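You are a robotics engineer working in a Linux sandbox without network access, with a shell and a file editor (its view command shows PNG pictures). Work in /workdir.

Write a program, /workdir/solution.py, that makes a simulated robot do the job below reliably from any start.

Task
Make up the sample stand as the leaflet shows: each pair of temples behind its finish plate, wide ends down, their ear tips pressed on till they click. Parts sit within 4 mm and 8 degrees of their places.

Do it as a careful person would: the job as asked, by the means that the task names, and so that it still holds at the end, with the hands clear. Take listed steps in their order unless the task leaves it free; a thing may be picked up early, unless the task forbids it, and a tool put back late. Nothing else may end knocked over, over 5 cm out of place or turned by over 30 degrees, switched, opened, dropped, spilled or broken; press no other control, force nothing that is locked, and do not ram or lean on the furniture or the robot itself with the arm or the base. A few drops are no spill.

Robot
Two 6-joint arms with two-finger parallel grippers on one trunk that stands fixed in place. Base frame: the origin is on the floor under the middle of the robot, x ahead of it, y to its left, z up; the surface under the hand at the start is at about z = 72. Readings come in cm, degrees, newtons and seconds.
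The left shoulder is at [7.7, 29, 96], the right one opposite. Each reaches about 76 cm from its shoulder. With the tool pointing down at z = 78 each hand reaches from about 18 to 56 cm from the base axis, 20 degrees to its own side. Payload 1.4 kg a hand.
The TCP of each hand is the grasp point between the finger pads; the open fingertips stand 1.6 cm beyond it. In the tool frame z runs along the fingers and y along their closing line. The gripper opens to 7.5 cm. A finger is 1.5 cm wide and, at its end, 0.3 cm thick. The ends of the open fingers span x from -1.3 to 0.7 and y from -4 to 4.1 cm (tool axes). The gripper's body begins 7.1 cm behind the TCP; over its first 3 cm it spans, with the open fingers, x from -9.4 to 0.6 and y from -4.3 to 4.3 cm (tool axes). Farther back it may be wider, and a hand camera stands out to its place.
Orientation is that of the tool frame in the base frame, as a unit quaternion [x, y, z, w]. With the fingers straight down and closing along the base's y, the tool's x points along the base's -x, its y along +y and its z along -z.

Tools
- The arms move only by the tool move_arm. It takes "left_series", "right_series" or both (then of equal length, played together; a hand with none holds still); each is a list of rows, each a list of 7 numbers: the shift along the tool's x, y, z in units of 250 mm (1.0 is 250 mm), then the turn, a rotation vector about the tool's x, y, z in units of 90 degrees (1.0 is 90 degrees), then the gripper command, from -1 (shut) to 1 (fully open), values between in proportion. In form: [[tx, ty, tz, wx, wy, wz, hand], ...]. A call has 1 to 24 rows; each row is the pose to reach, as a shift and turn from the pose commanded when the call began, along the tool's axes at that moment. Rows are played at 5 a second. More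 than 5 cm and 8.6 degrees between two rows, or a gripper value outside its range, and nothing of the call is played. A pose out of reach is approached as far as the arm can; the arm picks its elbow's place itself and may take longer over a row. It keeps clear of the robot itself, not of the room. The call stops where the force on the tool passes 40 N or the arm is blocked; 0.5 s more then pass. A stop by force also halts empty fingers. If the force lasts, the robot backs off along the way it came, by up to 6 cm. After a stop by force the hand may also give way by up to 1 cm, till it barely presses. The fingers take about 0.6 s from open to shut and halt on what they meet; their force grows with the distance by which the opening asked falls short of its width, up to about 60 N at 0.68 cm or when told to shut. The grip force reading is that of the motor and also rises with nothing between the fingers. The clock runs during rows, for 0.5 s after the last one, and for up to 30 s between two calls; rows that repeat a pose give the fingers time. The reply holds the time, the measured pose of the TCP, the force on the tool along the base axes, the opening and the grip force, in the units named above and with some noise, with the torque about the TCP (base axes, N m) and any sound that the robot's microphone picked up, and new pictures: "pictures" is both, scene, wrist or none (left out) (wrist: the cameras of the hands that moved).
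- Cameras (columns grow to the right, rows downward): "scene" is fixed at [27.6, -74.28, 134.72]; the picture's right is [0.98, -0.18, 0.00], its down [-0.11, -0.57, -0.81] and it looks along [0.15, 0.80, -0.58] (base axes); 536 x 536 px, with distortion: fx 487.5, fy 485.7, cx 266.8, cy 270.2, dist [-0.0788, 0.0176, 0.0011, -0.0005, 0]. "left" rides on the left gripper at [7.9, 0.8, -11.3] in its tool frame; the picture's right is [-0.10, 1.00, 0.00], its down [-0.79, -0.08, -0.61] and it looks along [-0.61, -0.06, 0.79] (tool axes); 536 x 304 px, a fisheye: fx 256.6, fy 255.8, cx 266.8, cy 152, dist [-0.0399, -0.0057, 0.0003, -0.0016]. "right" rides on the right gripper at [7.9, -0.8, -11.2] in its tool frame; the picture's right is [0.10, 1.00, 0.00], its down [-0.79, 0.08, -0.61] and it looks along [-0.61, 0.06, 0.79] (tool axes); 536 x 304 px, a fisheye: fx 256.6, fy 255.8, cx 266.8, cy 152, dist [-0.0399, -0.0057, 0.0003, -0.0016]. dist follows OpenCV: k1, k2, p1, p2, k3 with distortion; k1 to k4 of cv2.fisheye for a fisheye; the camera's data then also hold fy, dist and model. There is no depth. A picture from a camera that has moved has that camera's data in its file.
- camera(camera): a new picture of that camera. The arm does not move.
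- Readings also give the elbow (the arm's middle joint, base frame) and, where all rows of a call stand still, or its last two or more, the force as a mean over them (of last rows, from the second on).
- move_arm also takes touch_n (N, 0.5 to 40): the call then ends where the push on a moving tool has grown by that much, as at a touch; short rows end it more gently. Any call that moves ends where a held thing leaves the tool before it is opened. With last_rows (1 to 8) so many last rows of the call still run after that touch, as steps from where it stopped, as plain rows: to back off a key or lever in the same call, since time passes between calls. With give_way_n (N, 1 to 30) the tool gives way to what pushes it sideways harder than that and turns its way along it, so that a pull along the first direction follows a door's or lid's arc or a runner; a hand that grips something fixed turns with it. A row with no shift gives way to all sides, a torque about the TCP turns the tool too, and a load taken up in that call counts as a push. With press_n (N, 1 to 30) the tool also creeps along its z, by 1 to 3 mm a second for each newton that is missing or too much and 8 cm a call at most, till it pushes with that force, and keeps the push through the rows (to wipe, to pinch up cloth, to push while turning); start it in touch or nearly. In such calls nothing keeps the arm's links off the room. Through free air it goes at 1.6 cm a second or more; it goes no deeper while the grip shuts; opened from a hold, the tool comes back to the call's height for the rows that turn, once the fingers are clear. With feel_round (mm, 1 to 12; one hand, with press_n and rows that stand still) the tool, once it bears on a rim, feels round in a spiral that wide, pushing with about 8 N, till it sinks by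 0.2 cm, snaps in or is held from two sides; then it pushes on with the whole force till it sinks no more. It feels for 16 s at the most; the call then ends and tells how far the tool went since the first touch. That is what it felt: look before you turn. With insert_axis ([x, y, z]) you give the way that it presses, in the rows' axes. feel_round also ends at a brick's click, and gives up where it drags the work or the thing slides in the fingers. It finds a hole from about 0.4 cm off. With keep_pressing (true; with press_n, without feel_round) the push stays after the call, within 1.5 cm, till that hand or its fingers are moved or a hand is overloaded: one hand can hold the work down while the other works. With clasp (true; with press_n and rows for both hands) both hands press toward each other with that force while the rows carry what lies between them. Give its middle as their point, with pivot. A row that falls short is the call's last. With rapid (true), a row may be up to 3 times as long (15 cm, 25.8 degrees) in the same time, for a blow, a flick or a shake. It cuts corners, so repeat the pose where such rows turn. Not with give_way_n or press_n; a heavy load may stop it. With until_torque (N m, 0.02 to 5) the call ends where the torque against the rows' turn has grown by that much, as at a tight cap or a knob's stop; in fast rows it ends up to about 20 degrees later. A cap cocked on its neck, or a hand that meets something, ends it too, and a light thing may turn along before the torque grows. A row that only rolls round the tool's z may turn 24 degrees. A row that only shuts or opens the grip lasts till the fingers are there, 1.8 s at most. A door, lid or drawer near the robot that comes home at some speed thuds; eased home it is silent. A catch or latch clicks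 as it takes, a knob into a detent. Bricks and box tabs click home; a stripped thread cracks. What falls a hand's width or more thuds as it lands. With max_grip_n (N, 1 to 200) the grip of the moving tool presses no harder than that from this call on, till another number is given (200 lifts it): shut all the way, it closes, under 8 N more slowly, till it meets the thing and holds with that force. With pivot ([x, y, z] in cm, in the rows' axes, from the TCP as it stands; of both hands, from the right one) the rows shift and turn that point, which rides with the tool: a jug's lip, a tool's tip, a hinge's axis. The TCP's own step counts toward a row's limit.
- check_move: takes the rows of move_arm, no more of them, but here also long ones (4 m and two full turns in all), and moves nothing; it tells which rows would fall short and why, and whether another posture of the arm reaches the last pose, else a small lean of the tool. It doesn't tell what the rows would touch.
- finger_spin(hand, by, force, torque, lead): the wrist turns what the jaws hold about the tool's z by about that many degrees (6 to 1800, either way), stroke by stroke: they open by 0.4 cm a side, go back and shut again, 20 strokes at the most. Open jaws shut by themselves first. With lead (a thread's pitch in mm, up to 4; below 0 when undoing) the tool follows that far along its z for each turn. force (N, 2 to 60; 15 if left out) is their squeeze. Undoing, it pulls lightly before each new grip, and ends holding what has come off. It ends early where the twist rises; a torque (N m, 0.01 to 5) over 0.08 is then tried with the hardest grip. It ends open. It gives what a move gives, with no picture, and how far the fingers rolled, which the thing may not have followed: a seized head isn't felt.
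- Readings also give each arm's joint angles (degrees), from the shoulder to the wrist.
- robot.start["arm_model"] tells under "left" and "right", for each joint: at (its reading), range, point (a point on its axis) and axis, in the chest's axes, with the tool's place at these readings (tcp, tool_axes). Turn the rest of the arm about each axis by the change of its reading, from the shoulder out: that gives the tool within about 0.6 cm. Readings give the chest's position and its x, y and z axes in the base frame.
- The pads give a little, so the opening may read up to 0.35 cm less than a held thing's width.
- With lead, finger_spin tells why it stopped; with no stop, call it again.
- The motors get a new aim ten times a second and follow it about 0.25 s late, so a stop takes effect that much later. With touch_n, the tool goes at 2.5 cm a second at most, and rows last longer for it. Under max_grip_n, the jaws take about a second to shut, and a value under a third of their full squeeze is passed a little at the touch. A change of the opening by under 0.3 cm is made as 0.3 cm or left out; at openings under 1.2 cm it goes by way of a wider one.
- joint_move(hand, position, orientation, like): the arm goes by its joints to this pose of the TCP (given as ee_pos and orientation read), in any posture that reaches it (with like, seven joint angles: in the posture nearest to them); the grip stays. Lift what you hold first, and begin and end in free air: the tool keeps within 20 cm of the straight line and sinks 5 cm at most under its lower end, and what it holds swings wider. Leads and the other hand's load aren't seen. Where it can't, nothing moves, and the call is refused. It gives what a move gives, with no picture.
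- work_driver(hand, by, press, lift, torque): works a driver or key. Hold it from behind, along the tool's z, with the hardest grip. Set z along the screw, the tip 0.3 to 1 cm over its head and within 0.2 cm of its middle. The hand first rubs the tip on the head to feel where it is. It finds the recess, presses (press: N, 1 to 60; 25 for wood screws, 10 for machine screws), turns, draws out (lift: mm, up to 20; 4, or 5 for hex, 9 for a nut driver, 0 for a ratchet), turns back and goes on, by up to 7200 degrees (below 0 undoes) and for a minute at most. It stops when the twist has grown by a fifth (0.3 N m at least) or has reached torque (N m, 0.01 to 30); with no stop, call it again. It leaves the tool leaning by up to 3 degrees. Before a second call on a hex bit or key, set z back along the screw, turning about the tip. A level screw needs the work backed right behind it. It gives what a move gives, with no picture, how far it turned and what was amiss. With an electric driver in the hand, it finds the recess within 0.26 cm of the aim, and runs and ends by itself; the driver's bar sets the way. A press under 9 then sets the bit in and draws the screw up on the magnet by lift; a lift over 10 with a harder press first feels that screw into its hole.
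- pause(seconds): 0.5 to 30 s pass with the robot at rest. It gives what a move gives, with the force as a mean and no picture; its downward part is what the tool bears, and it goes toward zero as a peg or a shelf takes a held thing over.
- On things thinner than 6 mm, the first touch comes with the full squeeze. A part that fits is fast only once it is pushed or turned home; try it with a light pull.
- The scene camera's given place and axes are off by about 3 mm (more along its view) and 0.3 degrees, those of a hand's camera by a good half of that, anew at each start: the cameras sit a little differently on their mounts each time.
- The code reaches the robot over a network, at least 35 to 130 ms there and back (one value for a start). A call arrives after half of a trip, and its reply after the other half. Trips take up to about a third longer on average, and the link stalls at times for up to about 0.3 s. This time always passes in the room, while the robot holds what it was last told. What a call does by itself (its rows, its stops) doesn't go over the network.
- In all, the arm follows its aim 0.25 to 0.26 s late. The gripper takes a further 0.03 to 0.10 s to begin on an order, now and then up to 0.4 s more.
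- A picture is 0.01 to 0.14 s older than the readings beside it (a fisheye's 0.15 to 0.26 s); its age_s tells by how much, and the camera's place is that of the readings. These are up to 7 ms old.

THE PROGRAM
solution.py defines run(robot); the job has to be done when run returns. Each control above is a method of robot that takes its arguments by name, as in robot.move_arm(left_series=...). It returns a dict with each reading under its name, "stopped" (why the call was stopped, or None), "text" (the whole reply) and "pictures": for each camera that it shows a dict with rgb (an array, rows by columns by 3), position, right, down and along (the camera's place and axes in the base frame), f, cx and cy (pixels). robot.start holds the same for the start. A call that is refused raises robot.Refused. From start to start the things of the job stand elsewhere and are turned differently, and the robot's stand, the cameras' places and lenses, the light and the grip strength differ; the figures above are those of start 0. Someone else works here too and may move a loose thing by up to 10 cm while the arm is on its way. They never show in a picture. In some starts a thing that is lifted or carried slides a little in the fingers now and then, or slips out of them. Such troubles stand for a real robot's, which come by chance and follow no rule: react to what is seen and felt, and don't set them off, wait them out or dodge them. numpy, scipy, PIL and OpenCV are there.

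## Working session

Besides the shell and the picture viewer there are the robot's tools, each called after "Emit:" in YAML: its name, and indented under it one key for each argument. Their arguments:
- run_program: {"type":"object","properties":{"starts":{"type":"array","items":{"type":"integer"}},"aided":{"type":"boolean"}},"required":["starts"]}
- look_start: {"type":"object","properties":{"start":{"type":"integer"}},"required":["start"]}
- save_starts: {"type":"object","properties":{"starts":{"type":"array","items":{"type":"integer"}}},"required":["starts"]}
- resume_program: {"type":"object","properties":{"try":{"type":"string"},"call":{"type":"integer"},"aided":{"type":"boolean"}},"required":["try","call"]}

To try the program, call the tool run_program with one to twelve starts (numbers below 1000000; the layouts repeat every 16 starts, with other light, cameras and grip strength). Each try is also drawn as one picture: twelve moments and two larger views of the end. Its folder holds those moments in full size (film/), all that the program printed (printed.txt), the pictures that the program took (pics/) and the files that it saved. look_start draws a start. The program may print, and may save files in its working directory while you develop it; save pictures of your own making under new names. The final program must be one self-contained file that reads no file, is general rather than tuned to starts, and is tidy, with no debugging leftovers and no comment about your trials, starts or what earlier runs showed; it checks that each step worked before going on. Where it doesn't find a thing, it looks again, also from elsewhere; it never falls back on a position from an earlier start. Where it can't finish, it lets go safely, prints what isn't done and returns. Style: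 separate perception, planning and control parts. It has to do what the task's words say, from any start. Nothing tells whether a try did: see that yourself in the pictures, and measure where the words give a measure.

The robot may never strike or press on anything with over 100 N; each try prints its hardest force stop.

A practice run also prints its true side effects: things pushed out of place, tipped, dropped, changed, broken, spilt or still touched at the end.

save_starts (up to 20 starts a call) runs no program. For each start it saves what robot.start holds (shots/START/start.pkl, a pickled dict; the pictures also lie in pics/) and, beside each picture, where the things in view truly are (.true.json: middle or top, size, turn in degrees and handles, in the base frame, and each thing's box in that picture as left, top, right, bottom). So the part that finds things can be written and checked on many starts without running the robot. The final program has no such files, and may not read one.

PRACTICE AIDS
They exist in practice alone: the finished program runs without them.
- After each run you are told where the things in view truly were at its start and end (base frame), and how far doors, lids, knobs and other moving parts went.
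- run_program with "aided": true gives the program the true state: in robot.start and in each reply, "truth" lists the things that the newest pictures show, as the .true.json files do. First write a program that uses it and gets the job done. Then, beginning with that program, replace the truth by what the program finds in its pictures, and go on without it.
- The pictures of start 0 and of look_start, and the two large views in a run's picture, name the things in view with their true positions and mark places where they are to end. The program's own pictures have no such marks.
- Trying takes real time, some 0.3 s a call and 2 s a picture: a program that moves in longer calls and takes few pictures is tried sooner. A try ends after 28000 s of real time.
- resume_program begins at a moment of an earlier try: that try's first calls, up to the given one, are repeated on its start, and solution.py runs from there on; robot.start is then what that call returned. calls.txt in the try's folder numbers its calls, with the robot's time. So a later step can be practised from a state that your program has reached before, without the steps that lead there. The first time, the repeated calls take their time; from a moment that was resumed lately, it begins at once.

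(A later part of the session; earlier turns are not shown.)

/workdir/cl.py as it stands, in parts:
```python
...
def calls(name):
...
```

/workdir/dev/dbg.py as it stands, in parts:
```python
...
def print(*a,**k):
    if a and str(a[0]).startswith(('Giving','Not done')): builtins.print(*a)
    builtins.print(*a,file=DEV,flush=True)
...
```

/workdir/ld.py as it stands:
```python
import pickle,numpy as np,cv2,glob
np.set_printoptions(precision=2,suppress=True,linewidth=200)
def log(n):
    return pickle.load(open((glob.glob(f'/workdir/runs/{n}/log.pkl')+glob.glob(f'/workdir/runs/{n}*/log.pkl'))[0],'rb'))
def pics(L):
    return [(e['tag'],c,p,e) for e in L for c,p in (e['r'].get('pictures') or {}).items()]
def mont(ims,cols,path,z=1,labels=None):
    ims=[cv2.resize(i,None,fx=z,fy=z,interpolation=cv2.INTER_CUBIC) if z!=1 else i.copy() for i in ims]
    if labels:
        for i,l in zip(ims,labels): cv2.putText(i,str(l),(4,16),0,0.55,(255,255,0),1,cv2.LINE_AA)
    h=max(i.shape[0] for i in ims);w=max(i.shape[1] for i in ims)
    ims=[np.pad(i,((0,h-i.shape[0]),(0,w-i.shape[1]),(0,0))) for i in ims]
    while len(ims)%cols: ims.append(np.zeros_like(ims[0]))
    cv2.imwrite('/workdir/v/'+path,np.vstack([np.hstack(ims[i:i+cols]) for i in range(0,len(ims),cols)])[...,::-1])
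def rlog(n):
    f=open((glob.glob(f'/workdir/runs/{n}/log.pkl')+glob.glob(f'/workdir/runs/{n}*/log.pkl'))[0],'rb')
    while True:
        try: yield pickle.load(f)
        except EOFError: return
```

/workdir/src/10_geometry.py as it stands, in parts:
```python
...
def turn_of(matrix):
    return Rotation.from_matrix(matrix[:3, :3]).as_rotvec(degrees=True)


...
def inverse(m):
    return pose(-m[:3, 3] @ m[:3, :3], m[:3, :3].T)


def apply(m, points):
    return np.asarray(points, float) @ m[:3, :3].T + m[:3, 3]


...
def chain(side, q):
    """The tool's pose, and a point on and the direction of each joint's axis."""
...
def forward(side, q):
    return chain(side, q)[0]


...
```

Emit:
run_program:
  starts: [0,2,21,22]
  aided: true

```text
start 0: the program ran to its end; ended at 876 s after 619 calls; force stops 0; side effects: ts tip is still touched; picture: runs/022_start0/film.png
truly, at the start (base frame, cm): sample stand middle [53.5, 2.6, 73.9], turned -85.0 degrees; gold finish plate middle [60.9, -21.5, 74.8], turned -84.0 degrees; gold temple middle [45.3, 30.0, 78.4], turned -67.0 degrees; gold temple middle [42.9, 25.5, 78.4], turned -67.0 degrees; nickel finish plate middle [56.9, -21.9, 74.8], turned -84.0 degrees; nickel temple middle [40.7, 31.5, 78.4], turned -67.0 degrees; nickel temple middle [47.8, 24.1, 78.4], turned -67.0 degrees; copper finish plate middle [61.4, -26.9, 74.8], turned -84.0 degrees; copper temple middle [44.1, 22.5, 78.4], turned -67.0 degrees; copper temple middle [44.1, 32.9, 78.4], turned -67.0 degrees; black finish plate middle [57.5, -27.3, 74.8], turned -84.0 degrees; black temple middle [46.6, 27.1, 78.4], turned -67.0 degrees; black temple middle [42.0, 28.6, 78.4], turned -67.0 degrees; brown ear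 tip middle [35.4, -23.6, 76.0], turned -56.0 degrees; brown ear tip middle [40.5, -24.0, 76.0], turned -56.0 degrees; blue ear tip middle [36.9, -18.7, 76.0], turned -56.0 degrees
truly, at the end (base frame, cm): sample stand middle [53.5, 2.6, 73.9], turned -85.0 degrees; gold finish plate middle [60.9, -21.5, 74.8], turned -84.0 degrees; nickel finish plate middle [56.9, -21.9, 74.8], turned -84.0 degrees; nickel temple middle [24.0, -47.4, 100.9], turned -134.0 degrees; copper finish plate middle [61.4, -26.9, 74.8], turned -84.0 degrees; black finish plate middle [57.5, -27.3, 74.8], turned -84.0 degrees; blue ear tip middle [27.4, -50.6, 98.6], turned -134.0 degrees; green ear tip middle [33.3, -21.5, 76.0], turned -54.0 degrees; green ear tip middle [38.8, -21.7, 76.0], turned -54.0 degrees; red ear tip middle [42.5, -26.9, 76.0], turned -54.0 degrees; red ear tip middle [37.4, -26.7, 76.0], turned -54.0 degrees; tip holder middle [38.1, -24.2, 73.3], turned -54.0 degrees; yellow cloth middle [57.9, -73.4, 75.9], its own corners [[53.4, -73.3, 74.1], [56.6, -84.0, 74.3], [59.5, -66.6, 77.8], [58.7, -59.4, 74.1]], 19% lying open
Giving up: too many attempts failed

start 2: the program ran to its end; ended at 903 s after 722 calls; force stops 0; side effects: ts tip is still touched; picture: runs/022_start2/film.png
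truly, at the start (base frame, cm): sample stand middle [47.5, 1.9, 73.9], turned -78.0 degrees; gold finish plate middle [61.4, -21.5, 74.8], turned -109.0 degrees; gold temple middle [51.1, 28.6, 78.4], turned -85.0 degrees; gold temple middle [47.4, 25.0, 78.4], turned -85.0 degrees; nickel finish plate middle [57.6, -20.2, 74.8], turned -109.0 degrees; nickel temple middle [47.2, 31.5, 78.4], turned -85.0 degrees; nickel temple middle [51.6, 22.2, 78.4], turned -85.0 degrees; copper finish plate middle [59.6, -26.6, 74.8], turned -109.0 degrees; copper temple middle [47.6, 21.9, 78.4], turned -85.0 degrees; copper temple middle [50.8, 31.8, 78.4], turned -85.0 degrees; black finish plate middle [55.8, -25.3, 74.8], turned -109.0 degrees; black temple middle [51.4, 25.4, 78.4], turned -85.0 degrees; black temple middle [47.4, 28.3, 78.4], turned -85.0 degrees; brown ear tip middle [43.1, -21.1, 76.0], turned -82.0 degrees; brown ear tip middle [47.5, -23.7, 76.0], turned -82.0 degrees; blue ear tip middle [46.6, -17.4, 76.0], turned -82.0 degrees
truly, at the end (base frame, cm): sample stand middle [47.5, 1.9, 73.9], turned -78.0 degrees; gold finish plate middle [61.4, -21.5, 74.8], turned -109.0 degrees; gold temple middle [47.6, 14.6, 79.2], turned -78.0 degrees; gold temple middle [24.3, -48.9, 92.8], turned -133.0 degrees; nickel finish plate middle [57.6, -20.2, 74.8], turned -109.0 degrees; nickel temple middle [49.8, 4.4, 79.2], turned -78.0 degrees; nickel temple middle [48.9, 7.6, 79.2], turned -78.0 degrees; copper finish plate middle [59.6, -26.6, 74.8], turned -109.0 degrees; copper temple middle [47.6, 21.9, 78.4], turned -85.0 degrees; copper temple middle [50.8, 31.8, 78.4], turned -85.0 degrees; black finish plate middle [55.8, -25.3, 74.8], turned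 -109.0 degrees; black temple middle [51.4, 25.4, 78.4], turned -85.0 degrees; black temple middle [47.4, 28.3, 78.4], turned -85.0 degrees; brown ear tip middle [27.0, -51.6, 96.3], turned -133.0 degrees; brown ear tip middle [47.8, 14.7, 84.4], turned -78.0 degrees; blue ear tip middle [46.7, -17.4, 76.0], turned -82.0 degrees
Giving up: too many attempts failed

start 21: the program ran to its end; ended at 929 s after 766 calls; force stops 0; side effects: ts tip is still touched; picture: runs/022_start21/film.png
truly, at the start (base frame, cm): sample stand middle [64.0, 3.4, 73.9], turned -85.0 degrees; gold finish plate middle [69.2, -20.5, 74.8], turned -115.0 degrees; gold temple middle [50.4, 22.3, 78.4], turned -75.0 degrees; gold temple middle [47.4, 18.1, 78.4], turned -75.0 degrees; nickel finish plate middle [65.6, -18.8, 74.8], turned -115.0 degrees; nickel temple middle [46.0, 24.4, 78.4], turned -75.0 degrees; nickel temple middle [52.1, 16.1, 78.4], turned -75.0 degrees; copper finish plate middle [66.9, -25.3, 74.8], turned -115.0 degrees; copper temple middle [48.2, 15.1, 78.4], turned -75.0 degrees; copper temple middle [49.5, 25.4, 78.4], turned -75.0 degrees; black finish plate middle [63.3, -23.6, 74.8], turned -115.0 degrees; black temple middle [51.2, 19.2, 78.4], turned -75.0 degrees; black temple middle [46.9, 21.3, 78.4], turned -75.0 degrees; brown ear tip middle [42.6, -16.8, 76.0], turned -98.0 degrees; brown ear tip middle [46.1, -20.5, 76.0], turned -98.0 degrees; blue ear tip middle [47.0, -14.2, 76.0], turned -98.0 degrees
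truly, at the end (base frame, cm): sample stand middle [64.0, 3.4, 73.9], turned -85.0 degrees; gold finish plate middle [69.2, -20.5, 74.8], turned -115.0 degrees; gold temple middle [65.4, 16.0, 79.2], turned -85.0 degrees; gold temple middle [65.7, 12.8, 79.2], turned -85.0 degrees; nickel finish plate middle [65.6, -18.8, 74.8], turned -115.0 degrees; nickel temple middle [66.4, 5.6, 79.2], turned -85.0 degrees; nickel temple middle [66.1, 8.8, 79.2], turned -84.0 degrees; copper finish plate middle [66.9, -25.3, 74.8], turned -115.0 degrees; black finish plate middle [63.3, -23.6, 74.8], turned -115.0 degrees; brown ear tip middle [26.9, 51.2, 96.7], turned -49.0 degrees; brown ear tip middle [46.1, -20.5, 76.0], turned -98.0 degrees; blue ear tip middle [47.0, -14.2, 76.0], turned -98.0 degrees; blue ear tip middle [41.7, -23.1, 76.0], turned -98.0 degrees; green ear tip middle [43.0, -13.6, 76.0], turned -98.0 degrees; green ear tip middle [46.6, -17.3, 76.0], turned -98.0 degrees; red ear tip middle [45.7, -23.7, 76.0], turned -98.0 degrees
Giving up: too many attempts failed

start 22: the program ran to its end; ended at 346 s after 223 calls; force stops 0; side effects: ts temple is still touched; picture: runs/022_start22/film.png
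truly, at the start (base frame, cm): sample stand middle [41.4, 1.5, 73.9], turned 163.0 degrees; gold finish plate middle [53.1, -15.8, 74.8], turned -90.0 degrees; gold temple middle [51.1, 25.8, 78.4], turned -94.0 degrees; gold temple middle [46.9, 22.8, 78.4], turned -94.0 degrees; nickel finish plate middle [49.1, -15.8, 74.8], turned -90.0 degrees; nickel temple middle [47.7, 29.2, 78.4], turned -94.0 degrees; nickel temple middle [50.7, 19.4, 78.4], turned -94.0 degrees; copper finish plate middle [53.1, -21.2, 74.8], turned -90.0 degrees; copper temple middle [46.7, 19.6, 78.4], turned -94.0 degrees; copper temple middle [51.3, 29.0, 78.4], turned -94.0 degrees; black finish plate middle [49.1, -21.2, 74.8], turned -90.0 degrees; black temple middle [50.9, 22.6, 78.4], turned -94.0 degrees; black temple middle [47.5, 26.0, 78.4], turned -94.0 degrees; brown ear tip middle [35.3, -16.1, 76.0], turned -78.0 degrees; brown ear tip middle [39.9, -18.4, 76.0], turned -78.0 degrees; blue ear tip middle [38.5, -12.2, 76.0], turned -78.0 degrees
truly, at the end (base frame, cm): sample stand middle [41.4, 1.5, 73.9], turned 163.0 degrees; gold finish plate middle [53.1, -15.8, 74.8], turned -90.0 degrees; gold temple middle [49.5, -3.6, 79.2], turned -16.0 degrees; gold temple middle [52.6, -4.5, 79.2], turned -16.0 degrees; nickel finish plate middle [49.1, -15.8, 74.8], turned -90.0 degrees; nickel temple middle [45.6, -2.7, 79.2], turned 163.0 degrees; nickel temple middle [27.2, 52.6, 94.3], turned -44.0 degrees; copper finish plate middle [53.1, -21.2, 74.8], turned -90.0 degrees; copper temple middle [46.7, 19.6, 78.4], turned -94.0 degrees; copper temple middle [51.3, 29.0, 78.4], turned -94.0 degrees; black finish plate middle [49.1, -21.2, 74.8], turned -90.0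 degrees; black temple middle [50.9, 22.6, 78.4], turned -94.0 degrees; black temple middle [47.5, 26.0, 78.4], turned -94.0 degrees; brown ear tip middle [35.3, -16.1, 76.0], turned -78.0 degrees; brown ear tip middle [39.9, -18.4, 76.0], turned -78.0 degrees; blue ear tip middle [38.5, -12.2, 76.0], turned -78.0 degrees
Giving up: too many attempts failed
```

```bash
cd /workdir; for d in runs/022_*; do echo == $d; grep -v "^  [0-9]\|locate\|inspected\|hover" $d/dev.txt | cut -c1-130 | head -70; done
```

```text
== runs/022_start0
[18 40s] PICK nickel temple left hand, yaw 90, pitch 32, depth 4.2
[29 62s] picked w 0.30 off [-0.01  0.01  0.07] [0.01 0.11 0.21]
[29 62s] PLACE nickel temple stand [-2.   2.6  2. ] nickel
   dip True foot [ 0.04  0.06 -0.5 ]
   home foot [-0.04  0.11 -1.53]
[58 99s] placed [ 2.35 -0.33  0.54] cpu 14
[58 99s] PICK nickel temple left hand, yaw 90, pitch 28, depth 2.6
[70 121s] picked w 0.21 off [-0.08 -0.01 -0.17] [ 0.43  0.76 -0.28]
[70 121s] PLACE nickel temple stand [-5.2  2.6  2. ] nickel
   dip True foot [-0.01  0.09 -0.67]
   home foot [-0.03  0.1  -1.73]
[97 151s] placed [ 0.59 -0.44  0.06] cpu 20
[97 151s] PICK gold temple left hand, yaw 90, pitch 24, depth 2.6
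[107 169s] picked w 0.21 off [ 0.11 -0.03 -0.1 ] [ 0.02  0.84 -0.46]
[107 169s] PLACE gold temple stand [-9.2  2.6  2. ] gold
   dip True foot [ 0.    0.05 -0.86]
   home foot [ 0.    0.05 -1.85]
[130 195s] placed [ 1.28 -0.07 -0.13] cpu 25
[130 195s] PICK gold temple left hand, yaw 90, pitch 24, depth 2.6
[142 213s] picked w 0.21 off [-0.11  0.02 -0.13] [ 0.03 -0.15  0.1 ]
[142 213s] PLACE gold temple stand [-12.4   2.6   2. ] gold
   dip True foot [ 0.03  0.09 -0.83]
   home foot [ 0.06  0.1  -1.78]
[164 237s] placed [ 0.32  0.12 -0.35] cpu 29
[164 237s] PICK brown ear tip left hand, yaw 0, pitch 36, depth 2.2
[180 264s] picked w 0.63 off [ 0.14 -0.01  0.08] [ 0.02 -0.24  0.69]
[180 264s] PLACE brown ear tip stand [0.   0.   7.95] brown
   dip True foot [ 0.01 -0.04 -0.58]
[213 312s] press 12
[215 315s] press 15
   heard snap call 216
[220 321s] placed [ 0.04 -0.01  0.02] cpu 34
[220 321s] PICK brown ear tip left hand, yaw 0, pitch 40, depth 2.2
[233 346s] picked w 0.63 off [ 0.2  -0.04  0.03] [ 0.1   0.36 -0.32]
[233 346s] PLACE brown ear tip stand [0.   0.   7.95] brown
   dip True foot [-0.04 -0.04 -0.33]
[269 394s] press 12
   heard snap call 270
[274 401s] placed [0.73 0.26 0.  ] cpu 38
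[274 401s] PICK blue ear tip left hand, yaw 0, pitch 36, depth 2.2
[290 429s] picked w 0.63 off [ 0.21 -0.    0.01] [0.47 1.47 1.05]
[290 429s] PLACE blue ear tip stand [0.   0.   7.95] blue
   dip True foot [-0.05 -0.13 -0.51]
[316 466s] press 12
   heard snap call 317
[321 473s] placed [0.53 0.17 0.  ] cpu 43
[321 473s] PICK blue ear tip right hand, yaw 90, pitch 40, depth 2.2
[338 497s] picked w 0.87 off [-0.02 -0.07 -0.08] [ 0.93  0.18 -0.65]
[338 497s] PLACE blue ear tip stand [0.   0.   7.95] blue
   dip True foot [ 0.04 -0.12 -0.66]
[376 553s] press 12
[378 556s] press 15
   heard snap call 379
Trying again: stopped in row 7 (right hand): the arm was blocked; the commanded pose is now the measured one
[383 565s] PLACE blue ear tip stand [0.   0.   7.95] blue
Trying again: the right hand does not reach that far
[426 616s] PLACE blue ear tip ear tip rack [-4.8  2.   1.2] None
   dip False foot [-0.68 10.03  1.48]
   dip False foot [-0.19 -0.33 -0.6 ]
   dip False foot [-0.2  -0.22 -0.74]
   dip False foot [-0.12 -0.43 -0.59]
Trying again: the blue ear tip did not go in
[545 790s] PLACE blue ear tip ear tip rack [-4.8  2.   1.2] None
   dip False foot [-0.17 -0.46 -0.8 ]
   dip False foot [-0.16 -0.47 -0.77]
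   dip False foot [-0.23 -0.37 -0.89]
   dip False foot [-0.24 -0.67 -0.82]
Trying again: the blue ear tip did not go in
Giving up: too many attempts failed
[619 876s] END cpu 69
== runs/022_start2
[25 58s] PICK nickel temple left hand, yaw 90, pitch 24, depth 4.2
[36 78s] picked w 0.32 off [-0.07 -0.09 -0.12] [ 0.29  0.13 -0.97]
[36 78s] PLACE nickel temple stand [-2.   2.6  2. ] nickel
   dip False foot [-0.03 -0.06 -0.08]
   dip False foot [-0.01 -0.04 -0.09]
   dip True foot [-0.02  0.19 -0.35]
   home foot [ 0.05  0.13 -1.64]
[112 164s] placed [-2.13  0.22  0.23] cpu 23
[112 164s] PICK nickel temple left hand, yaw 90, pitch 24, depth 2.6
[125 182s] picked w 0.20 off [ 0.12 -0.05  0.19] [ 0.14 -1.33 -0.32]
[125 182s] PLACE nickel temple stand [-5.2  2.6  2. ] nickel
   dip True foot [-0.15 -0.12 -0.37]
   home foot [ 0.01  0.14 -2.17]
[163 223s] placed [ 0.61  0.18 -0.09] cpu 28
[163 223s] PICK gold temple left hand, yaw 90, pitch 20, depth 2.6
[173 241s] picked w 0.20 off [-0.04  0.11 -0.  ] [-0.7  -0.88  0.87]
[173 241s] PLACE gold temple stand [-9.2  2.6  2. ] gold
   dip True foot [-0.02  0.06 -0.78]
   home foot [ 0.01  0.05 -1.83]
[200 272s] placed [-1.92  0.14  0.2 ] cpu 35
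[200 272s] PICK gold temple left hand, yaw 90, pitch 24, depth 2.6
[211 289s] picked w 0.20 off [-0.12  0.03  0.03] [-0.36 -1.03  0.65]
[211 289s] PLACE gold temple stand [-12.4   2.6   2. ] gold
   dip True foot [-0.    0.02 -0.79]
   home foot [ 0.02  0.03 -1.75]
[250 332s] placed [ 0.04  0.   -0.14] cpu 39
[250 332s] PICK brown ear tip right hand, yaw 90, pitch 48, depth 2.2
[268 359s] picked w 0.88 off [ 0.09  0.05 -0.01] [-0.66  0.58 -0.13]
[268 359s] PLACE brown ear tip stand [0.   0.   7.95] brown
   dip False foot [ 0.43 -0.37 -1.38]
   dip False foot [ 0.23 -0.16  0.  ]
   dip True foot [ 0.06  0.01 -0.64]
[383 496s] press 12
   heard snap call 384
[388 502s] placed [ 0. -0. -0.] cpu 49
[388 502s] PICK brown ear tip right hand, yaw 90, pitch 48, depth 2.2
[413 536s] picked w 0.88 off [ 0.28 -0.12  0.02] [ 1.64 -0.19 -0.7 ]
[413 536s] PLACE brown ear tip stand [0.   0.   7.95] brown
   dip True foot [ 0.07  0.   -0.66]
[446 577s] press 12
[448 580s] press 15
   heard snap call 449
Trying again: stopped in row 8 (right hand): the arm was blocked; the commanded pose is now the measured one
[453 589s] PLACE brown ear tip stand [0.   0.   7.95] brown
   dip False foot [ 0.14 -0.37 -0.6 ]
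   dip True foot [ 0.1  -0.28 -0.33]
Trying again: the brown ear tip missed its temple
[572 721s] PLACE brown ear tip stand [0.   0.   7.95] brown
   dip True foot [-0.03 -0.25 -0.95]
[603 761s] press 12
Trying again: stopped in row 6 (right hand): the arm was blocked; the commanded pose is now the measured one
[608 770s] PLACE brown ear tip stand [0.   0.   7.95] brown
   dip False foot [ 0.17 -0.35 -0.39]
   dip True foot [ 0.19  0.11 -0.48]
Trying again: the brown ear tip missed its temple
Giving up: too many attempts failed
[722 903s] END cpu 69
== runs/022_start21
[22 50s] PICK nickel temple left hand, yaw 90, pitch 52, depth 5.2
[44 82s] picked w 0.32 off [ 0.32  0.01 -0.27] [-0.38  2.42 -0.36]
[44 82s] PLACE nickel temple stand [-2.   2.6  2. ] nickel
   dip True foot [ 0.07 -0.02 -0.51]
   home foot [ 0.06  0.04 -1.93]
[90 140s] placed [ 1.68  0.29 -0.22] cpu 18
[90 140s] PICK nickel temple left hand, yaw 90, pitch 44, depth 2.6
[107 164s] picked w 0.20 off [-0.14  0.    0.1 ] [ 0.25 -0.75  0.25]
[107 164s] PLACE nickel temple stand [-5.2  2.6  2. ] nickel
   dip False foot [ 0.04 -0.02 -0.06]
   dip False foot [-0.08  0.02 -0.12]
   dip True foot [-0.09 -0.   -0.4 ]
   home foot [-0.01  0.07 -1.57]
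[224 290s] placed [ 1.18 -0.39 -0.14] cpu 24
[224 290s] PICK gold temple left hand, yaw 90, pitch 44, depth 5.2
[241 316s] picked w 0.32 off [-0.04  0.03 -0.05] [-0.21 -0.11  0.18]
[241 316s] PLACE gold temple stand [-9.2  2.6  2. ] gold
   dip False foot [ 0.05 -0.08 -0.1 ]
   dip False foot [-0.08  0.08 -0.05]
   dip False foot [-0.05  0.11 -0.05]
   dip True foot [ 0.07 -0.04 -0.42]
   home foot [ 0.11  0.02 -1.71]
[372 455s] placed [0.64 0.23 0.  ] cpu 33
[372 455s] PICK gold temple left hand, yaw 90, pitch 36, depth 2.6
[383 473s] picked w 0.20 off [ 0.14  0.04 -0.01] [-0.28 -0.13  0.29]
[383 473s] PLACE gold temple stand [-12.4   2.6   2. ] gold
   dip False foot [-0.19 -0.3   0.33]
Trying again: the left hand does not reach that far
[459 561s] PLACE gold temple stand [-12.4   2.6   2. ] gold
   dip True foot [ 0.   -0.02 -0.84]
   home foot [ 0.03  0.05 -1.67]
[510 613s] placed [ 1.53  0.53 -0.04] cpu 40
[510 613s] PICK brown ear tip left hand, yaw 90, pitch 48, depth 2.2
[523 640s] picked w 0.86 off [ 0.2  -0.04  0.17] [ 0.5   0.43 -0.24]
[523 640s] PLACE brown ear tip stand [0.   0.   7.95] brown
   dip True foot [-0.1  -0.01 -0.31]
[564 692s] press 12
Trying again: stopped in row 7 (left hand): the arm was blocked; the commanded pose is now the measured one
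[569 702s] PLACE brown ear tip stand [0.   0.   7.95] brown
   dip False foot [-0.03 -0.01  0.02]
   dip False foot [-0.08  0.    0.02]
   dip True foot [-0.03  0.08 -0.4 ]
[649 781s] press 12
Trying again: stopped in row 7 (left hand): the arm was blocked; the commanded pose is now the measured one
[654 790s] PLACE brown ear tip stand [0.   0.   7.95] brown
   dip False foot [ 0.08 -0.08  0.02]
   dip True foot [-0.05  0.04 -0.63]
[712 852s] press 12
Trying again: stopped in row 7 (left hand): the arm was blocked; the commanded pose is now the measured one
[717 861s] PLACE brown ear tip stand [0.   0.   7.95] brown
   dip True foot [-0.08 -0.14 -0.94]
[761 911s] press 12
Trying again: stopped in row 7 (left hand): the arm was blocked; the commanded pose is now the measured one
Giving up: too many attempts failed
[766 928s] END cpu 52
== runs/022_start22
[20 42s] PICK gold temple left hand, yaw 0, pitch 36, depth 2.6
[31 61s] picked w 0.12 off [-0.18  0.05  0.18] [-0.23 -1.    0.49]
[31 61s] PLACE gold temple stand [-12.4   2.6   2. ] gold
   dip True foot [ 0.01 -0.03 -0.5 ]
   home foot [-0.06 -0.02 -1.75]
[69 109s] placed [-0.04 -0.15 -0.23] cpu 14
[69 109s] PICK gold temple left hand, yaw 0, pitch 28, depth 2.6
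[84 131s] picked w 0.08 off [-0.02  0.02 -0.02] [-0.2  -0.26 -0.02]
[84 131s] PLACE gold temple stand [-9.2  2.6  2. ] gold
   dip True foot [ 0.01 -0.05 -0.79]
   home foot [-0.06 -0.03 -1.75]
[120 173s] placed [0.64 0.8  0.27] cpu 19
[120 173s] PICK nickel temple left hand, yaw 90, pitch 40, depth 4.2
[132 195s] picked w 0.31 off [-0.04 -0.01 -0.13] [0.68 0.7  0.43]
[132 195s] PLACE nickel temple stand [-5.2  2.6  2. ] nickel
Trying again: the right arm fell short
[140 215s] PLACE nickel temple stand [-5.2  2.6  2. ] nickel
   dip True foot [ 0.02  0.14 -0.67]
   home foot [-0.06  0.12 -1.55]
[183 259s] placed [-2.44  0.06 -0.52] cpu 28
[183 259s] PICK nickel temple left hand, yaw 90, pitch 28, depth 2.6
[195 280s] picked w 0.20 off [ 0.26 -0.01 -0.02] [-0.01  1.02 -0.16]
[195 280s] PLACE nickel temple stand [-2.   2.6  2. ] nickel
Trying again: the right arm fell short
[204 304s] PLACE nickel temple stand [-2.   2.6  2. ] nickel
Trying again: the right arm fell short
[210 314s] PLACE nickel temple stand [-2.   2.6  2. ] nickel
Trying again: the right arm fell short
[216 324s] PLACE nickel temple stand [-2.   2.6  2. ] nickel
Trying again: the right arm fell short
Giving up: too many attempts failed
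[223 346s] END cpu 33
```

```bash
cd /workdir && cat > t15.py <<'EOF'
from cl import *
for name in sys.argv[1:]:
    for n,h,q0,A,q1,r in calls(name):
        if A is None: continue
        far=np.abs(A-q1).max(1)
        if r['stopped'] or 'short' in r['text'] or 'out of reach' in r['text'] or (np.abs(q1-q0).max()<3 and far.max()>4):
            T=forward(h,q1);D=[inverse(T)@forward(h,a) for a in A]
            print(name[-7:],n,h[0],r['stopped'] and r['stopped'][:18],r.get('heard'),'cm',np.array([np.linalg.norm(d[:3,3]) for d in D]).round(1)[-8:],'deg %.0f'%max(np.linalg.norm(turn_of(d)) for d in D),'dq',(A[-1]-q1).round(1),'mv',(q1-q0).round(1))
            if 'reach' in r['text']: print('    ',[l for l in r['text'].split('\n') if 'reach' in l],r['right_joint angles'],r['left_joint angles'])
EOF
python t15.py 022_start0 022_start2/ 022_start21 022_start22 | cut -c1-330
```

```text
_start0 214 l None None cm [3.  4.8 7.1 7.1 7.1 7.1] deg 11 dq [ 0.1  4.8  3.1  2.4  5.  -0.2] mv [-0.1  0.5 -0.1  0.5  0.4 -0. ]
_start0 216 l None snap cm [3.2 5.4 8.4 8.4 8.4 8.4] deg 14 dq [ 0.   5.9  3.1  3.4  6.  -0.2] mv [-0.   0.4  0.5  0.   0.6 -0. ]
_start0 270 l None snap cm [3.1 5.1 7.6 7.6 7.6 7.6] deg 12 dq [-0.   4.9  2.9  3.5  5.5 -0.3] mv [0.  0.5 0.2 0.  0.5 0. ]
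_start0 317 l None snap cm [3.2 5.3 8.  8.  8.  8. ] deg 13 dq [ 0.   5.2  2.7  4.4  5.  -0.2] mv [-0.   0.4  0.5 -0.1  0.4 -0. ]
_start0 377 r None None cm [ 4.3  7.1 10.9 10.9 10.9 10.9] deg 18 dq [ 0.   6.   3.1  8.3 -2.4 -0.1] mv [-0.   0.2  0.6  0.  -0.5 -0. ]
_start0 378 r None None cm [7.9 4.2 0.4 0.4] deg 13 dq [-0.   0.2  0.2  0.2 -0.5 -0.1] mv [ 0.  -0.3 -0.3 -0.2  0.5  0.1]
_start0 379 r stopped in row 7 ( snap cm [ 2.8  5.5  9.  13.6 13.6 13.6 13.6] deg 22 dq [-0.1  7.4  4.4 10.  -3.5 -0. ] mv [ 0.1  0.1  0.1  0.2  0.1 -0.1]
_start0 434 r None None cm [2.8 0.5 3.4 6.9 6.9 6.9 6.9 5.7] deg 14 dq [-0.3  1.7  1.6  7.6  4.6 -2.6] mv [ 0.3  0.8 -1.8  2.3 -0.  -0.2]
_start0 453 r None None cm [3.  0.2 3.6 7.1 7.1 7.1 7.1 5.9] deg 15 dq [-0.4  1.2  1.5  8.9  4.3 -2.5] mv [ 0.4 -0.  -1.7  2.9  0.8 -0. ]
_start0 468 r None None cm [3.  0.2 3.5 7.  7.  7.  7.  5.8] deg 15 dq [-0.4  1.   1.4  9.2  4.5 -2.1] mv [ 0.3 -0.  -1.7  3.   0.4 -0.2]
_start0 490 r None None cm [2.6 0.4 0.5 0.7 0.8 0.8 0.8 0.2] deg 6 dq [-0.1 -0.1 -0.1  0.7  0.3 -0.4] mv [-0.   1.7  0.  -2.6 -0.4  0.4]
start2/ 384 r None snap cm [ 4.4  7.4 11.3 11.3 11.3 11.3] deg 19 dq [-0.   6.4  2.5  9.9 -4.   0.2] mv [ 0.  -0.1  1.4 -0.7  0.1 -0.2]
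start2/ 385 r None None cm [8.1 4.3 0.3 0.3] deg 14 dq [-0.1  0.   0.1  0.5 -0.4 -0.2] mv [ 0.1 -0.2 -0.3 -0.5  0.4  0.2]
start2/ 447 r None None cm [ 4.5  7.5 11.4 11.4 11.4 11.4] deg 19 dq [ 0.   6.1  3.2  9.6 -2.8  0.1] mv [-0.   0.1  0.6 -0.1 -0.3 -0.2]
start2/ 448 r None None cm [8.2 4.3 0.3 0.3] deg 14 dq [-0.   0.   0.1  0.5 -0.3 -0.1] mv [ 0.  -0.2 -0.3 -0.5  0.3  0.1]
start2/ 449 r stopped in row 8 ( snap cm [ 2.9  5.6  9.4 11.8 14.2 14.2 14.2 14.2] deg 24 dq [ 0.   7.3  4.5 11.7 -3.7 -0.2] mv [-0.   0.1  0.1 -0.  -0.1 -0. ]
start2/ 604 r stopped in row 6 ( None cm [ 5.2  8.3 12.2 12.2 12.2 12.2] deg 20 dq [-0.1  6.2  3.8  9.9 -3.3  0.3] mv [ 0.1 -0.   0.  -0.1 -0.  -0. ]
start21 147 l None None cm [1.  3.3 5.7 1.6] deg 6 dq [-0.1  0.1  2.5 -1.   0.   0. ] mv [ 0.1  0.1 -2.4  1.  -0.1 -0. ]
start21 180 l None None cm [0.1 3.4 0.6] deg 2 dq [-0.  -0.5 -0.1  0.1 -0.   0.1] mv [ 0.  -0.5  0.2 -0.   0.  -0.2]
start21 416 l None None cm [0.8 1.9 1.9 1.9 1.9 1.3] deg 3 dq [-0.2 -1.   4.4 -1.9 -0.5 -0.1] mv [ 0.2  0.8 -1.5  1.9  0.9  0.1]
start21 565 l stopped in row 7 ( None cm [ 3.   5.4  8.6 12.8 12.8 12.8 12.8] deg 21 dq [-0.1  5.9  4.3 10.2 -2.5  0.2] mv [ 0.1  0.3 -0.4  0.  -0.   0. ]
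start21 650 l stopped in row 7 ( None cm [ 2.9  5.4  8.7 12.9 12.9 12.9 12.9] deg 21 dq [-0.   6.3  3.6 11.1 -2.5  0.1] mv [ 0.  -0.1  0.4 -0.4 -0.   0. ]
start21 713 l stopped in row 7 ( None cm [ 3.   5.4  8.6 12.9 12.9 12.9 12.9] deg 21 dq [-0.1  6.3  3.8 10.6 -2.5  0.2] mv [ 0.1 -0.   0.1 -0.1 -0.   0.1]
start21 762 l stopped in row 7 ( None cm [ 2.9  5.4  8.7 13.  13.  13.  13. ] deg 21 dq [-0.2  6.3  3.7 11.1 -2.6  0.2] mv [ 0.2 -0.   0.3 -0.2  0.   0. ]
start22 136 r None None cm [5.5 3.1 0.8 0.7 1.2 1.2 1.2 0.4] deg 22 dq [ 0.2  0.5  0.8 -2.4  0.3  0.4] mv [ 21.4   3.5  24.1 -32.6  29.4  40.8]
     ["right hand out of reach, approached as far as the arm can: row 12 (row 12: the arm would meet the robot's body; short by 0.7 cm and 0.0 degrees)"] [56.3, 3.7, 0.0, 139.8, 2.9, 117.6, 37.0] [29.6, 57.1, 0.0, 51.8, 64.1, 52.5, -73.8]
start22 200 r None None cm [7.7 4.2 1.4 0.6 1.2 1.2 1.2 0.3] deg 12 dq [ 0.6 -0.4  0.9 -1.4  0.3  0.5] mv [ -0.7  23.7  24.9 -39.3  -1.7   0.2]
     ["right hand out of reach, approached as far as the arm can: row 11 (row 11: the arm would meet the robot's body; short by 0.5 cm and 0.0 degrees)"] [64.8, 8.1, 0.0, 133.5, 13.1, 125.0, 52.2] [34.7, 50.1, 0.0, 57.6, 67.1, 64.0, -71.6]
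start22 206 r None None cm [2.4 1.4 0.4 0.6 1.  1.  1.  0.3] deg 1 dq [-0.  -0.   0.5 -1.5  0.   0. ] mv [ 0.6  5.5  3.8 -8.9  0.3  0.5]
     ["right hand out of reach, approached as far as the arm can: row 5 (row 5: the arm would meet the robot's body; short by 0.5 cm and 0.0 degrees)"] [65.6, 7.7, 0.0, 133.9, 13.2, 125.3, 52.7] [34.6, 50.1, 0.0, 57.5, 67.3, 64.0, -71.8]
start22 212 r None None cm [2.2 1.3 0.2 0.8 1.2 1.2 1.2 0.3] deg 1 dq [-0.   0.2  0.5 -1.7 -0.1 -0.1] mv [-0.   5.   4.  -8.9  0.   0.1]
     ["right hand out of reach, approached as far as the arm can: row 5 (row 5: the arm would meet the robot's body; short by 0.5 cm and 0.0 degrees)"] [65.5, 7.5, 0.0, 133.9, 13.5, 125.4, 52.8] [34.7, 50.0, 0.0, 57.5, 67.4, 64.0, -71.8]
start22 218 r None None cm [2.4 1.4 0.3 0.8 1.1 1.1 1.1 0.3] deg 1 dq [ 0.1  0.   0.6 -1.8 -0.1 -0.1] mv [-0.   5.6  3.7 -9.2  0.   0.1]
     ["right hand out of reach, approached as far as the arm can: row 5 (row 5: the arm would meet the robot's body; short by 0.6 cm and 0.0 degrees)"] [65.5, 7.7, 0.0, 133.8, 13.6, 125.4, 52.8] [34.6, 49.9, 0.0, 57.9, 67.1, 64.0, -71.8]
```

```bash
cd /workdir && python - <<'EOF'
exec(open('src/10_geometry.py').read());np.set_printoptions(precision=1,suppress=True,linewidth=200)
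for q in ([56.3, 3.7, 139.8, 2.9, 117.6, 37.0],[64.8, 8.1, 133.5, 13.1, 125.0, 52.2]):
    T,p,a=chain('right',q);print(p[2:5],T[:3,3],apply(T,[7.9,0,-11.3]))
EOF
awk '/PLACE nickel temple stand \[-5.2/,/PICK gold temple left hand, yaw 90, pitch 36/' runs/022_start21/dev.txt | cut -c1-150 | head -90
```

```text
[[  8.1 -26.9 122.3]
 [ 18.8 -10.8 106.2]
 [ 21.1  -7.4 100.1]] [28.8 -5.4 84.8] [15.6 -8.2 87.8]
[[  8.4 -24.8 122.1]
 [ 16.9  -6.8 106.7]
 [ 18.3  -3.9 100. ]] [26.1 -3.  84.7] [12.7 -4.2 87.8]
[107 164s] PLACE nickel temple stand [-5.2  2.6  2. ] nickel
  110 l sta 74,71/150 pla 51,49/52 | mv [-0.1 -1.  -4.2] 48/39 T-e [ 0.  -3.5  1.1] tilt 0(0) z 77.7
  111 r sta 59,57/407 tem 48,45/199 | mv [-0.6  1.9 -0.8] 30/32 T-e [ 0.1 -1.7  0.6] tilt 0(1) z 77.7
  113 l sta 67,63/190 pla 49,49/47 | mv [ 0.4  0.5 -0. ] 47/37 T-e [ 0.6 -1.6 -0.5] tilt 1(1) z 75.8
  114 r sta 59,57/407 tem 48,45/198 | mv [ 0.1 -0.   0.1] 26/31 T-e [ 0.7 -0.9 -0.9] tilt 1(1) z 75.8
  121 l sta 72,69/159 pla 49,47/44 | mv [ 0.4 -0.4  1. ] 47/38 T-e [ 0.9 -1.7 -1.2] tilt 1(1) z 76.7
  122 r sta 58,55/406 tem 50,45/198 | mv [ 0.2 -0.   0.1] 40/32 T-e [ 1.1 -1.  -0.9] tilt 1(1) z 76.7
  124 l sta 72,68/171 pla 49,47/43 | mv [-0.3 -0.4 -0.3] 46/38 T-e [ 0.2 -1.3 -1.9] tilt 0(0) z 76.1
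  125 r sta 57,54/407 tem 49,44/198 | mv [ 0.2 -0.  -0. ] 30/32 T-e [ 0.4 -0.5 -1.9] tilt 0(0) z 76.1
   hover (0, 0) gap [ 1.69  0.08 -0.3  -0.11 -0.08 -0.29] foot [0.08 0.06 0.49]
  127 l sta 69,65/180 pla 50,48/41 | mv [ 0.7 -0.4  0.8] 46/38 T-e [ 0.5 -0.  -1.8] tilt 0(0) z 75.7
  128 r sta 57,54/408 tem 49,44/198 | mv [ 0.  -0.   0.1] 35/31 T-e [ 0.6  0.2 -1.6] tilt 0(0) z 75.7
  130 l sta 70,67/183 pla 51,48/41 | mv [-0.4 -0.5  0.1] 47/37 T-e [ 0.7  0.3 -1.1] tilt 0(0) z 75.6
  131 r sta 57,54/409 tem 47,44/198 | mv [ 0.3 -0.1  0.2] 35/31 T-e [ 0.7  0.3 -1.1] tilt 0(0) z 75.6
   dip False foot [ 0.04 -0.02 -0.06]
  134 l sta 68,64/185 pla 49,48/45 | mv [-0.5 -1.  -1.1] 40/38 T-e [ 0.4 -0.4 -1.9] tilt 1(1) z 75.8
  135 r sta 56,53/409 tem 47,44/198 | mv [ 0.1  0.1 -0. ] 34/32 T-e [ 0.2 -1.  -1.7] tilt 1(0) z 75.8
  142 l sta 68,64/183 pla 49,48/44 | mv [-0.1 -0.3  0.3] 51/38 T-e [ 0.5 -0.5 -2.2] tilt 1(1) z 75.8
  143 r sta 56,53/410 tem 47,44/198 | mv [0.  0.1 0.1] 31/32 T-e [ 0.5 -0.6 -1.3] tilt 1(1) z 75.8
  150 l sta 69,65/183 pla 49,47/45 | mv [-0.2 -0.2  0. ] 47/38 T-e [ 0.3 -1.1 -2.2] tilt 1(1) z 75.8
  151 r sta 57,54/410 tem 48,44/198 | mv [ 0.1 -0.1  0.1] 33/32 T-e [ 0.3 -1.2 -2.3] tilt 1(1) z 75.8
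  158 l sta 68,64/183 pla 50,47/45 | mv [-0.4 -0.7 -0.1] 48/38 T-e [ 0.6 -1.1 -1.8] tilt 1(1) z 75.8
  159 r sta 57,55/407 tem 47,44/198 | mv [ 0.1  0.  -0. ] 34/32 T-e [ 0.6 -1.2 -1.8] tilt 1(1) z 75.8
  170 l sta 73,70/154 pla 50,47/48 | mv [0.1 0.3 0.2] 54/38 T-e [ 0.7 -1.  -2.3] tilt 0(0) z 77.0
  171 r sta 59,58/407 tem 48,44/198 | mv [0. 0. 0.] 49/32 T-e [ 0.8 -0.4 -1.9] tilt 0(0) z 77.0
  178 l sta 67,63/191 pla 51,49/42 | mv [ 0.2 -0.   1.3] 42/36 T-e [ 0.5 -0.4 -3.6] tilt 1(1) z 75.1
  179 r sta 60,59/407 tem 48,45/198 | mv [ 0. -0.  0.] 32/30 T-e [ 0.5 -0.3 -3.6] tilt 1(1) z 75.1
  186 l sta 69,65/188 pla 49,48/44 | mv [ 0.3  0.2 -1.2] 42/37 T-e [ 0.6 -0.6 -1.6] tilt 1(1) z 75.6
  187 r sta 61,59/406 tem 48,45/198 | mv [0. 0. 0.] 36/31 T-e [ 0.4 -1.1 -1.6] tilt 1(1) z 75.6
   hover (0, 0) gap [-1.89  1.27  2.47 -0.28 -0.36  0.28] foot [-0.1  -0.   -0.04]
  189 l sta 69,65/187 pla 50,48/43 | mv [-0.1  0.   0.2] 45/37 T-e [ 0.5 -1.3 -1.5] tilt 1(1) z 75.6
  190 r sta 61,59/406 tem 48,45/198 | mv [ 0.1 -0.   0. ] 37/31 T-e [ 0.5 -1.3 -1.5] tilt 1(1) z 75.6
  192 l sta 68,64/190 pla 50,48/44 | mv [ 0.1 -0.2  0.3] 39/36 T-e [ 0.4 -0.3 -1.6] tilt 1(1) z 75.4
  193 r sta 61,59/406 tem 48,45/198 | mv [-0.1  0.1 -0. ] 36/30 T-e [ 0.5 -0.3 -1.5] tilt 1(1) z 75.4
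   dip False foot [-0.08  0.02 -0.12]
  198 l sta 68,64/188 pla 48,48/47 | mv [-0.5 -0.4 -1.6] 47/38 T-e [ 0.6 -0.3 -2.4] tilt 1(1) z 75.8
  199 r sta 60,58/407 tem 48,45/198 | mv [-0.   0.   0.1] 30/32 T-e [ 0.5 -0.6 -2.4] tilt 1(1) z 75.8
  206 l sta 71,68/167 pla 48,45/46 | mv [-0.2 -0.1  0.4] 53/38 T-e [ 0.6 -1.5 -2.4] tilt 0(0) z 76.5
  207 r sta 60,58/407 tem 47,44/198 | mv [ 0.1 -0.   0. ] 38/32 T-e [ 0.5 -1.5 -2.2] tilt 0(0) z 76.5
  212 l sta 70,66/172 pla 49,48/44 | mv [-0.2 -0.3  0.3] 46/38 T-e [ 0.7 -1.3 -2.5] tilt 1(1) z 76.1
  213 r sta 60,58/406 tem 46,44/198 | mv [-0.   0.1 -0. ] 42/32 T-e [ 0.8 -1.1 -2.6] tilt 1(1) z 76.1
   hover (0, 0.17) gap [ 0.39 -1.33 -0.54 -0.36 -0.35  0.2 ] foot [-0.    0.28  0.56]
  217 l sta 66,62/194 pla 47,46/43 | mv [ 0.  -0.2 -0.3] 48/36 T-e [ 0.3 -0.6 -2. ] tilt 1(1) z 75.2
  218 r sta 59,57/406 tem 46,44/198 | mv [ 0. -0.  0.] 35/30 T-e [ 0.3 -0.6 -2. ] tilt 1(1) z 75.2
   dip True foot [-0.09 -0.   -0.4 ]
  220 l sta 63,58/241 pla 59,57/33 | mv [ 0.3 -0.3  0.4] 49/31 T-e [ 0.1 -0.5 -2.3] tilt 0(0) z 74.0
  221 r sta 59,57/407 tem 46,44/198 | mv [0.  0.1 0. ] 38/25 T-e [ 0.1 -0.3 -2.3] tilt 0(0) z 74.0
   home foot [-0.01  0.07 -1.57]
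  224 l sta 76,74/145 pla 49,48/48 | mv [-0.3  0.3 -0.3] 47/28 T-e [0.5 1.2 0. ] tilt 0(1) z 74.0
[224 290s] placed [ 1.18 -0.39 -0.14] cpu 24
[224 290s] PICK gold temple left hand, yaw 90, pitch 44, depth 5.2
  227 l sta 56,51/488 tem 81,80/43 pla 45,38/63 | mv [ 0.9 -0.4  4.9] 80/24 88/33 81/24 T-e [0.3 0.1 0.1] tilt 2(3) z 73.2
  231 l sta 55,51/453 tem 83,81/53 pla 44,36/65 | mv [ 0.2 -0.1 -0.7] 82/30 89/33 79/29 T-e [ 0.3 -0.3  0.1] tilt 2(3) z 73.2
  233 l sta 56,55/444 tem 65,62/158 pla 35,28/44 | mv [ 0.7  0.4 -1.4] 72/33 T-e [ 0.4 -0.9  0.2] tilt 2(3) z 73.2
  238 l sta 57,55/443 tem 65,62/158 pla 35,27/47 | mv [ 0.1 -0.3  0.1] 75/33 T-e [ 0.5 -1.3  0.2] tilt 2(3) z 73.2
  241 l sta 56,52/451 tem 76,64/72 pla 44,31/58 | mv [-0.1  0.1  1. ] 69/36 T-e [-0.6 -0.6  0.3] tilt 2(2) z 77.5
[241 316s] picked w 0.32 off [-0.04  0.03 -0.05] [-0.21 -0.11  0.18]
[241 316s] PLACE gold temple stand [-9.2  2.6  2. ] gold
  244 l sta 61,58/209 pla 56,56/25 | mv [-1.2  0.6 -3.6] 74/35 T-e [ 0.5 -1.9  1.1] tilt 0(0) z 77.8
  245 r sta 58,57/337 tem 57,37/155 | mv [ 0.9 -0.7 -1.4] 85/22 T-e [ 0.4 -0.6  0.3] tilt 0(1) z 77.8
  247 l sta 59,55/227 pla 60,60/24 | mv [-0.1 -0.4 -0.3] 74/34 T-e [0.4 0.1 0.2] tilt 0(0) z 76.9
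  248 r sta 58,56/334 tem 57,37/155 | mv [-0. -0.  0.] 79/22 T-e [ 0.4  0.3 -0.3] tilt 0(0) z 76.9
  255 l sta 58,54/238 pla 59,59/22 | mv [-0.1 -0.1 -0. ] 72/34 T-e [-0.5  0.3 -0. ] tilt 0(0) z 76.5
  256 r sta 58,56/332 tem 57,37/155 | mv [ 0.   0.  -0.1] 74/22 T-e [-0.5  0.3 -0.8] tilt 0(0) z 76.5
  259 l sta 58,54/240 pla 62,62/21 | mv [-0.3 -0.4 -0.6] 60/34 T-e [-0.2  0.9 -0.7] tilt 1(1) z 76.1
  260 r sta 58,56/333 tem 57,37/155 | mv [0. 0. 0.] 78/22 T-e [-0.3  0.7  0.1] tilt 1(1) z 76.1
  267 l sta 57,53/244 pla 58,58/21 | mv [-0.3 -0.8  0.5] 67/34 T-e [ 0.2 -0.1 -0.5] tilt 1(0) z 76.1
  268 r sta 58,56/331 tem 57,37/155 | mv [ 0.  -0.1  0. ] 82/22 T-e [ 0.1  0.1 -0.1] tilt 1(0) z 76.1
   hover (0, 0) gap [ 0.42  1.01  0.3  -0.08 -0.15 -0.33] foot [0.1  0.08 0.31]
  270 l sta 57,53/252 pla 59,59/22 | mv [-0.2 -0.3  0.6] 66/33 T-e [-0.6 -0.1  0.3] tilt 1(0) z 75.9
  271 r sta 58,56/331 tem 57,37/155 | mv [-0.  0.  0.] 83/21 T-e [-0.6 -0.1  0.3] tilt 1(0) z 75.9
  273 l sta 53,49/268 pla 59,59/22 | mv [ 0.  -0.4  0.4] 67/34 T-e [-0.5  0.2 -0.2] tilt 1(1) z 75.6
  274 r sta 58,56/331 tem 57,37/155 | mv [ 0. -0. -0.] 77/21 T-e [-0.6  0.1 -0.3] tilt 1(1) z 75.6
   dip False foot [ 0.05 -0.08 -0.1 ]
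  277 l sta 55,50/280 pla 57,57/26 | mv [-0.6 -1.9 -1.3] 73/34 T-e [-0.8  0.9 -0.5] tilt 1(1) z 75.8
  278 r sta 59,56/330 tem 57,36/155 | mv [-0.  -0.1  0. ] 80/21 T-e [ 0.2  0.7 -0.5] tilt 1(1) z 75.8
  285 l sta 58,54/243 pla 60,60/22 | mv [-0.2 -0.1  0. ] 65/35 T-e [-0.6 -0.  -0.5] tilt 0(1) z 76.1
  286 r sta 58,56/330 tem 56,37/156 | mv [-0.   0.1  0. ] 79/22 T-e [-0.6 -0.1 -1.4] tilt 0(1) z 76.1
  289 l sta 57,53/245 pla 59,59/22 | mv [-0.5 -0.9 -0.3] 72/35 T-e [-0.2  0.3 -0.9] tilt 0(0) z 76.1
  290 r sta 58,55/328 tem 57,37/156 | mv [0.  0.1 0.1] 81/22 T-e [-0.2  0.  -1.5] tilt 0(0) z 76.1
  294 l sta 57,54/236 pla 61,61/18 | mv [-0.3 -0.8 -0.4] 57/35 T-e [-0.7  0.8 -0.5] tilt 0(0) z 76.2
  295 r sta 59,56/327 tem 56,37/156 | mv [-0.   0.1 -0. ] 79/22 T-e [-0.7  0.4 -1.2] tilt 0(0) z 76.2
   hover (0, 0) gap [ 0.07 -1.79 -0.38 -0.1  -0.14 -0.54] foot [-0.01  0.17  0.52]
  297 l sta 55,51/259 pla 63,63/18 | mv [-0.3 -0.3 -0.4] 60/34 T-e [-0.2  0.6 -0.5] tilt 1(1) z 75.7
  298 r sta 58,56/327 tem 56,36/156 | mv [-0.  0.  0.] 83/21 T-e [-0.2  0.5 -0.5] tilt 0(0) z 75.7
  300 l sta 54,50/259 pla 64,64/18 | mv [-0.3 -0.2 -0.3] 60/34 T-e [-0.2  0.4 -0.3] tilt 0(0) z 75.7
  301 r sta 59,56/327 tem 56,36/156 | mv [0.  0.1 0. ] 82/21 T-e [-0.3  0.1 -0.3] tilt 0(0) z 75.7
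   dip False foot [-0.08  0.08 -0.05]
  304 l sta 56,52/263 pla 59,59/24 | mv [-1.  -0.7 -1.7] 73/35 T-e [0.3 1.2 1.3] tilt 1(1) z 76.3
  305 r sta 59,56/327 tem 56,36/156 | mv [-0.2  0.3  0.1] 73/22 T-e [0.2 0.5 1.6] tilt 1(1) z 76.3
```

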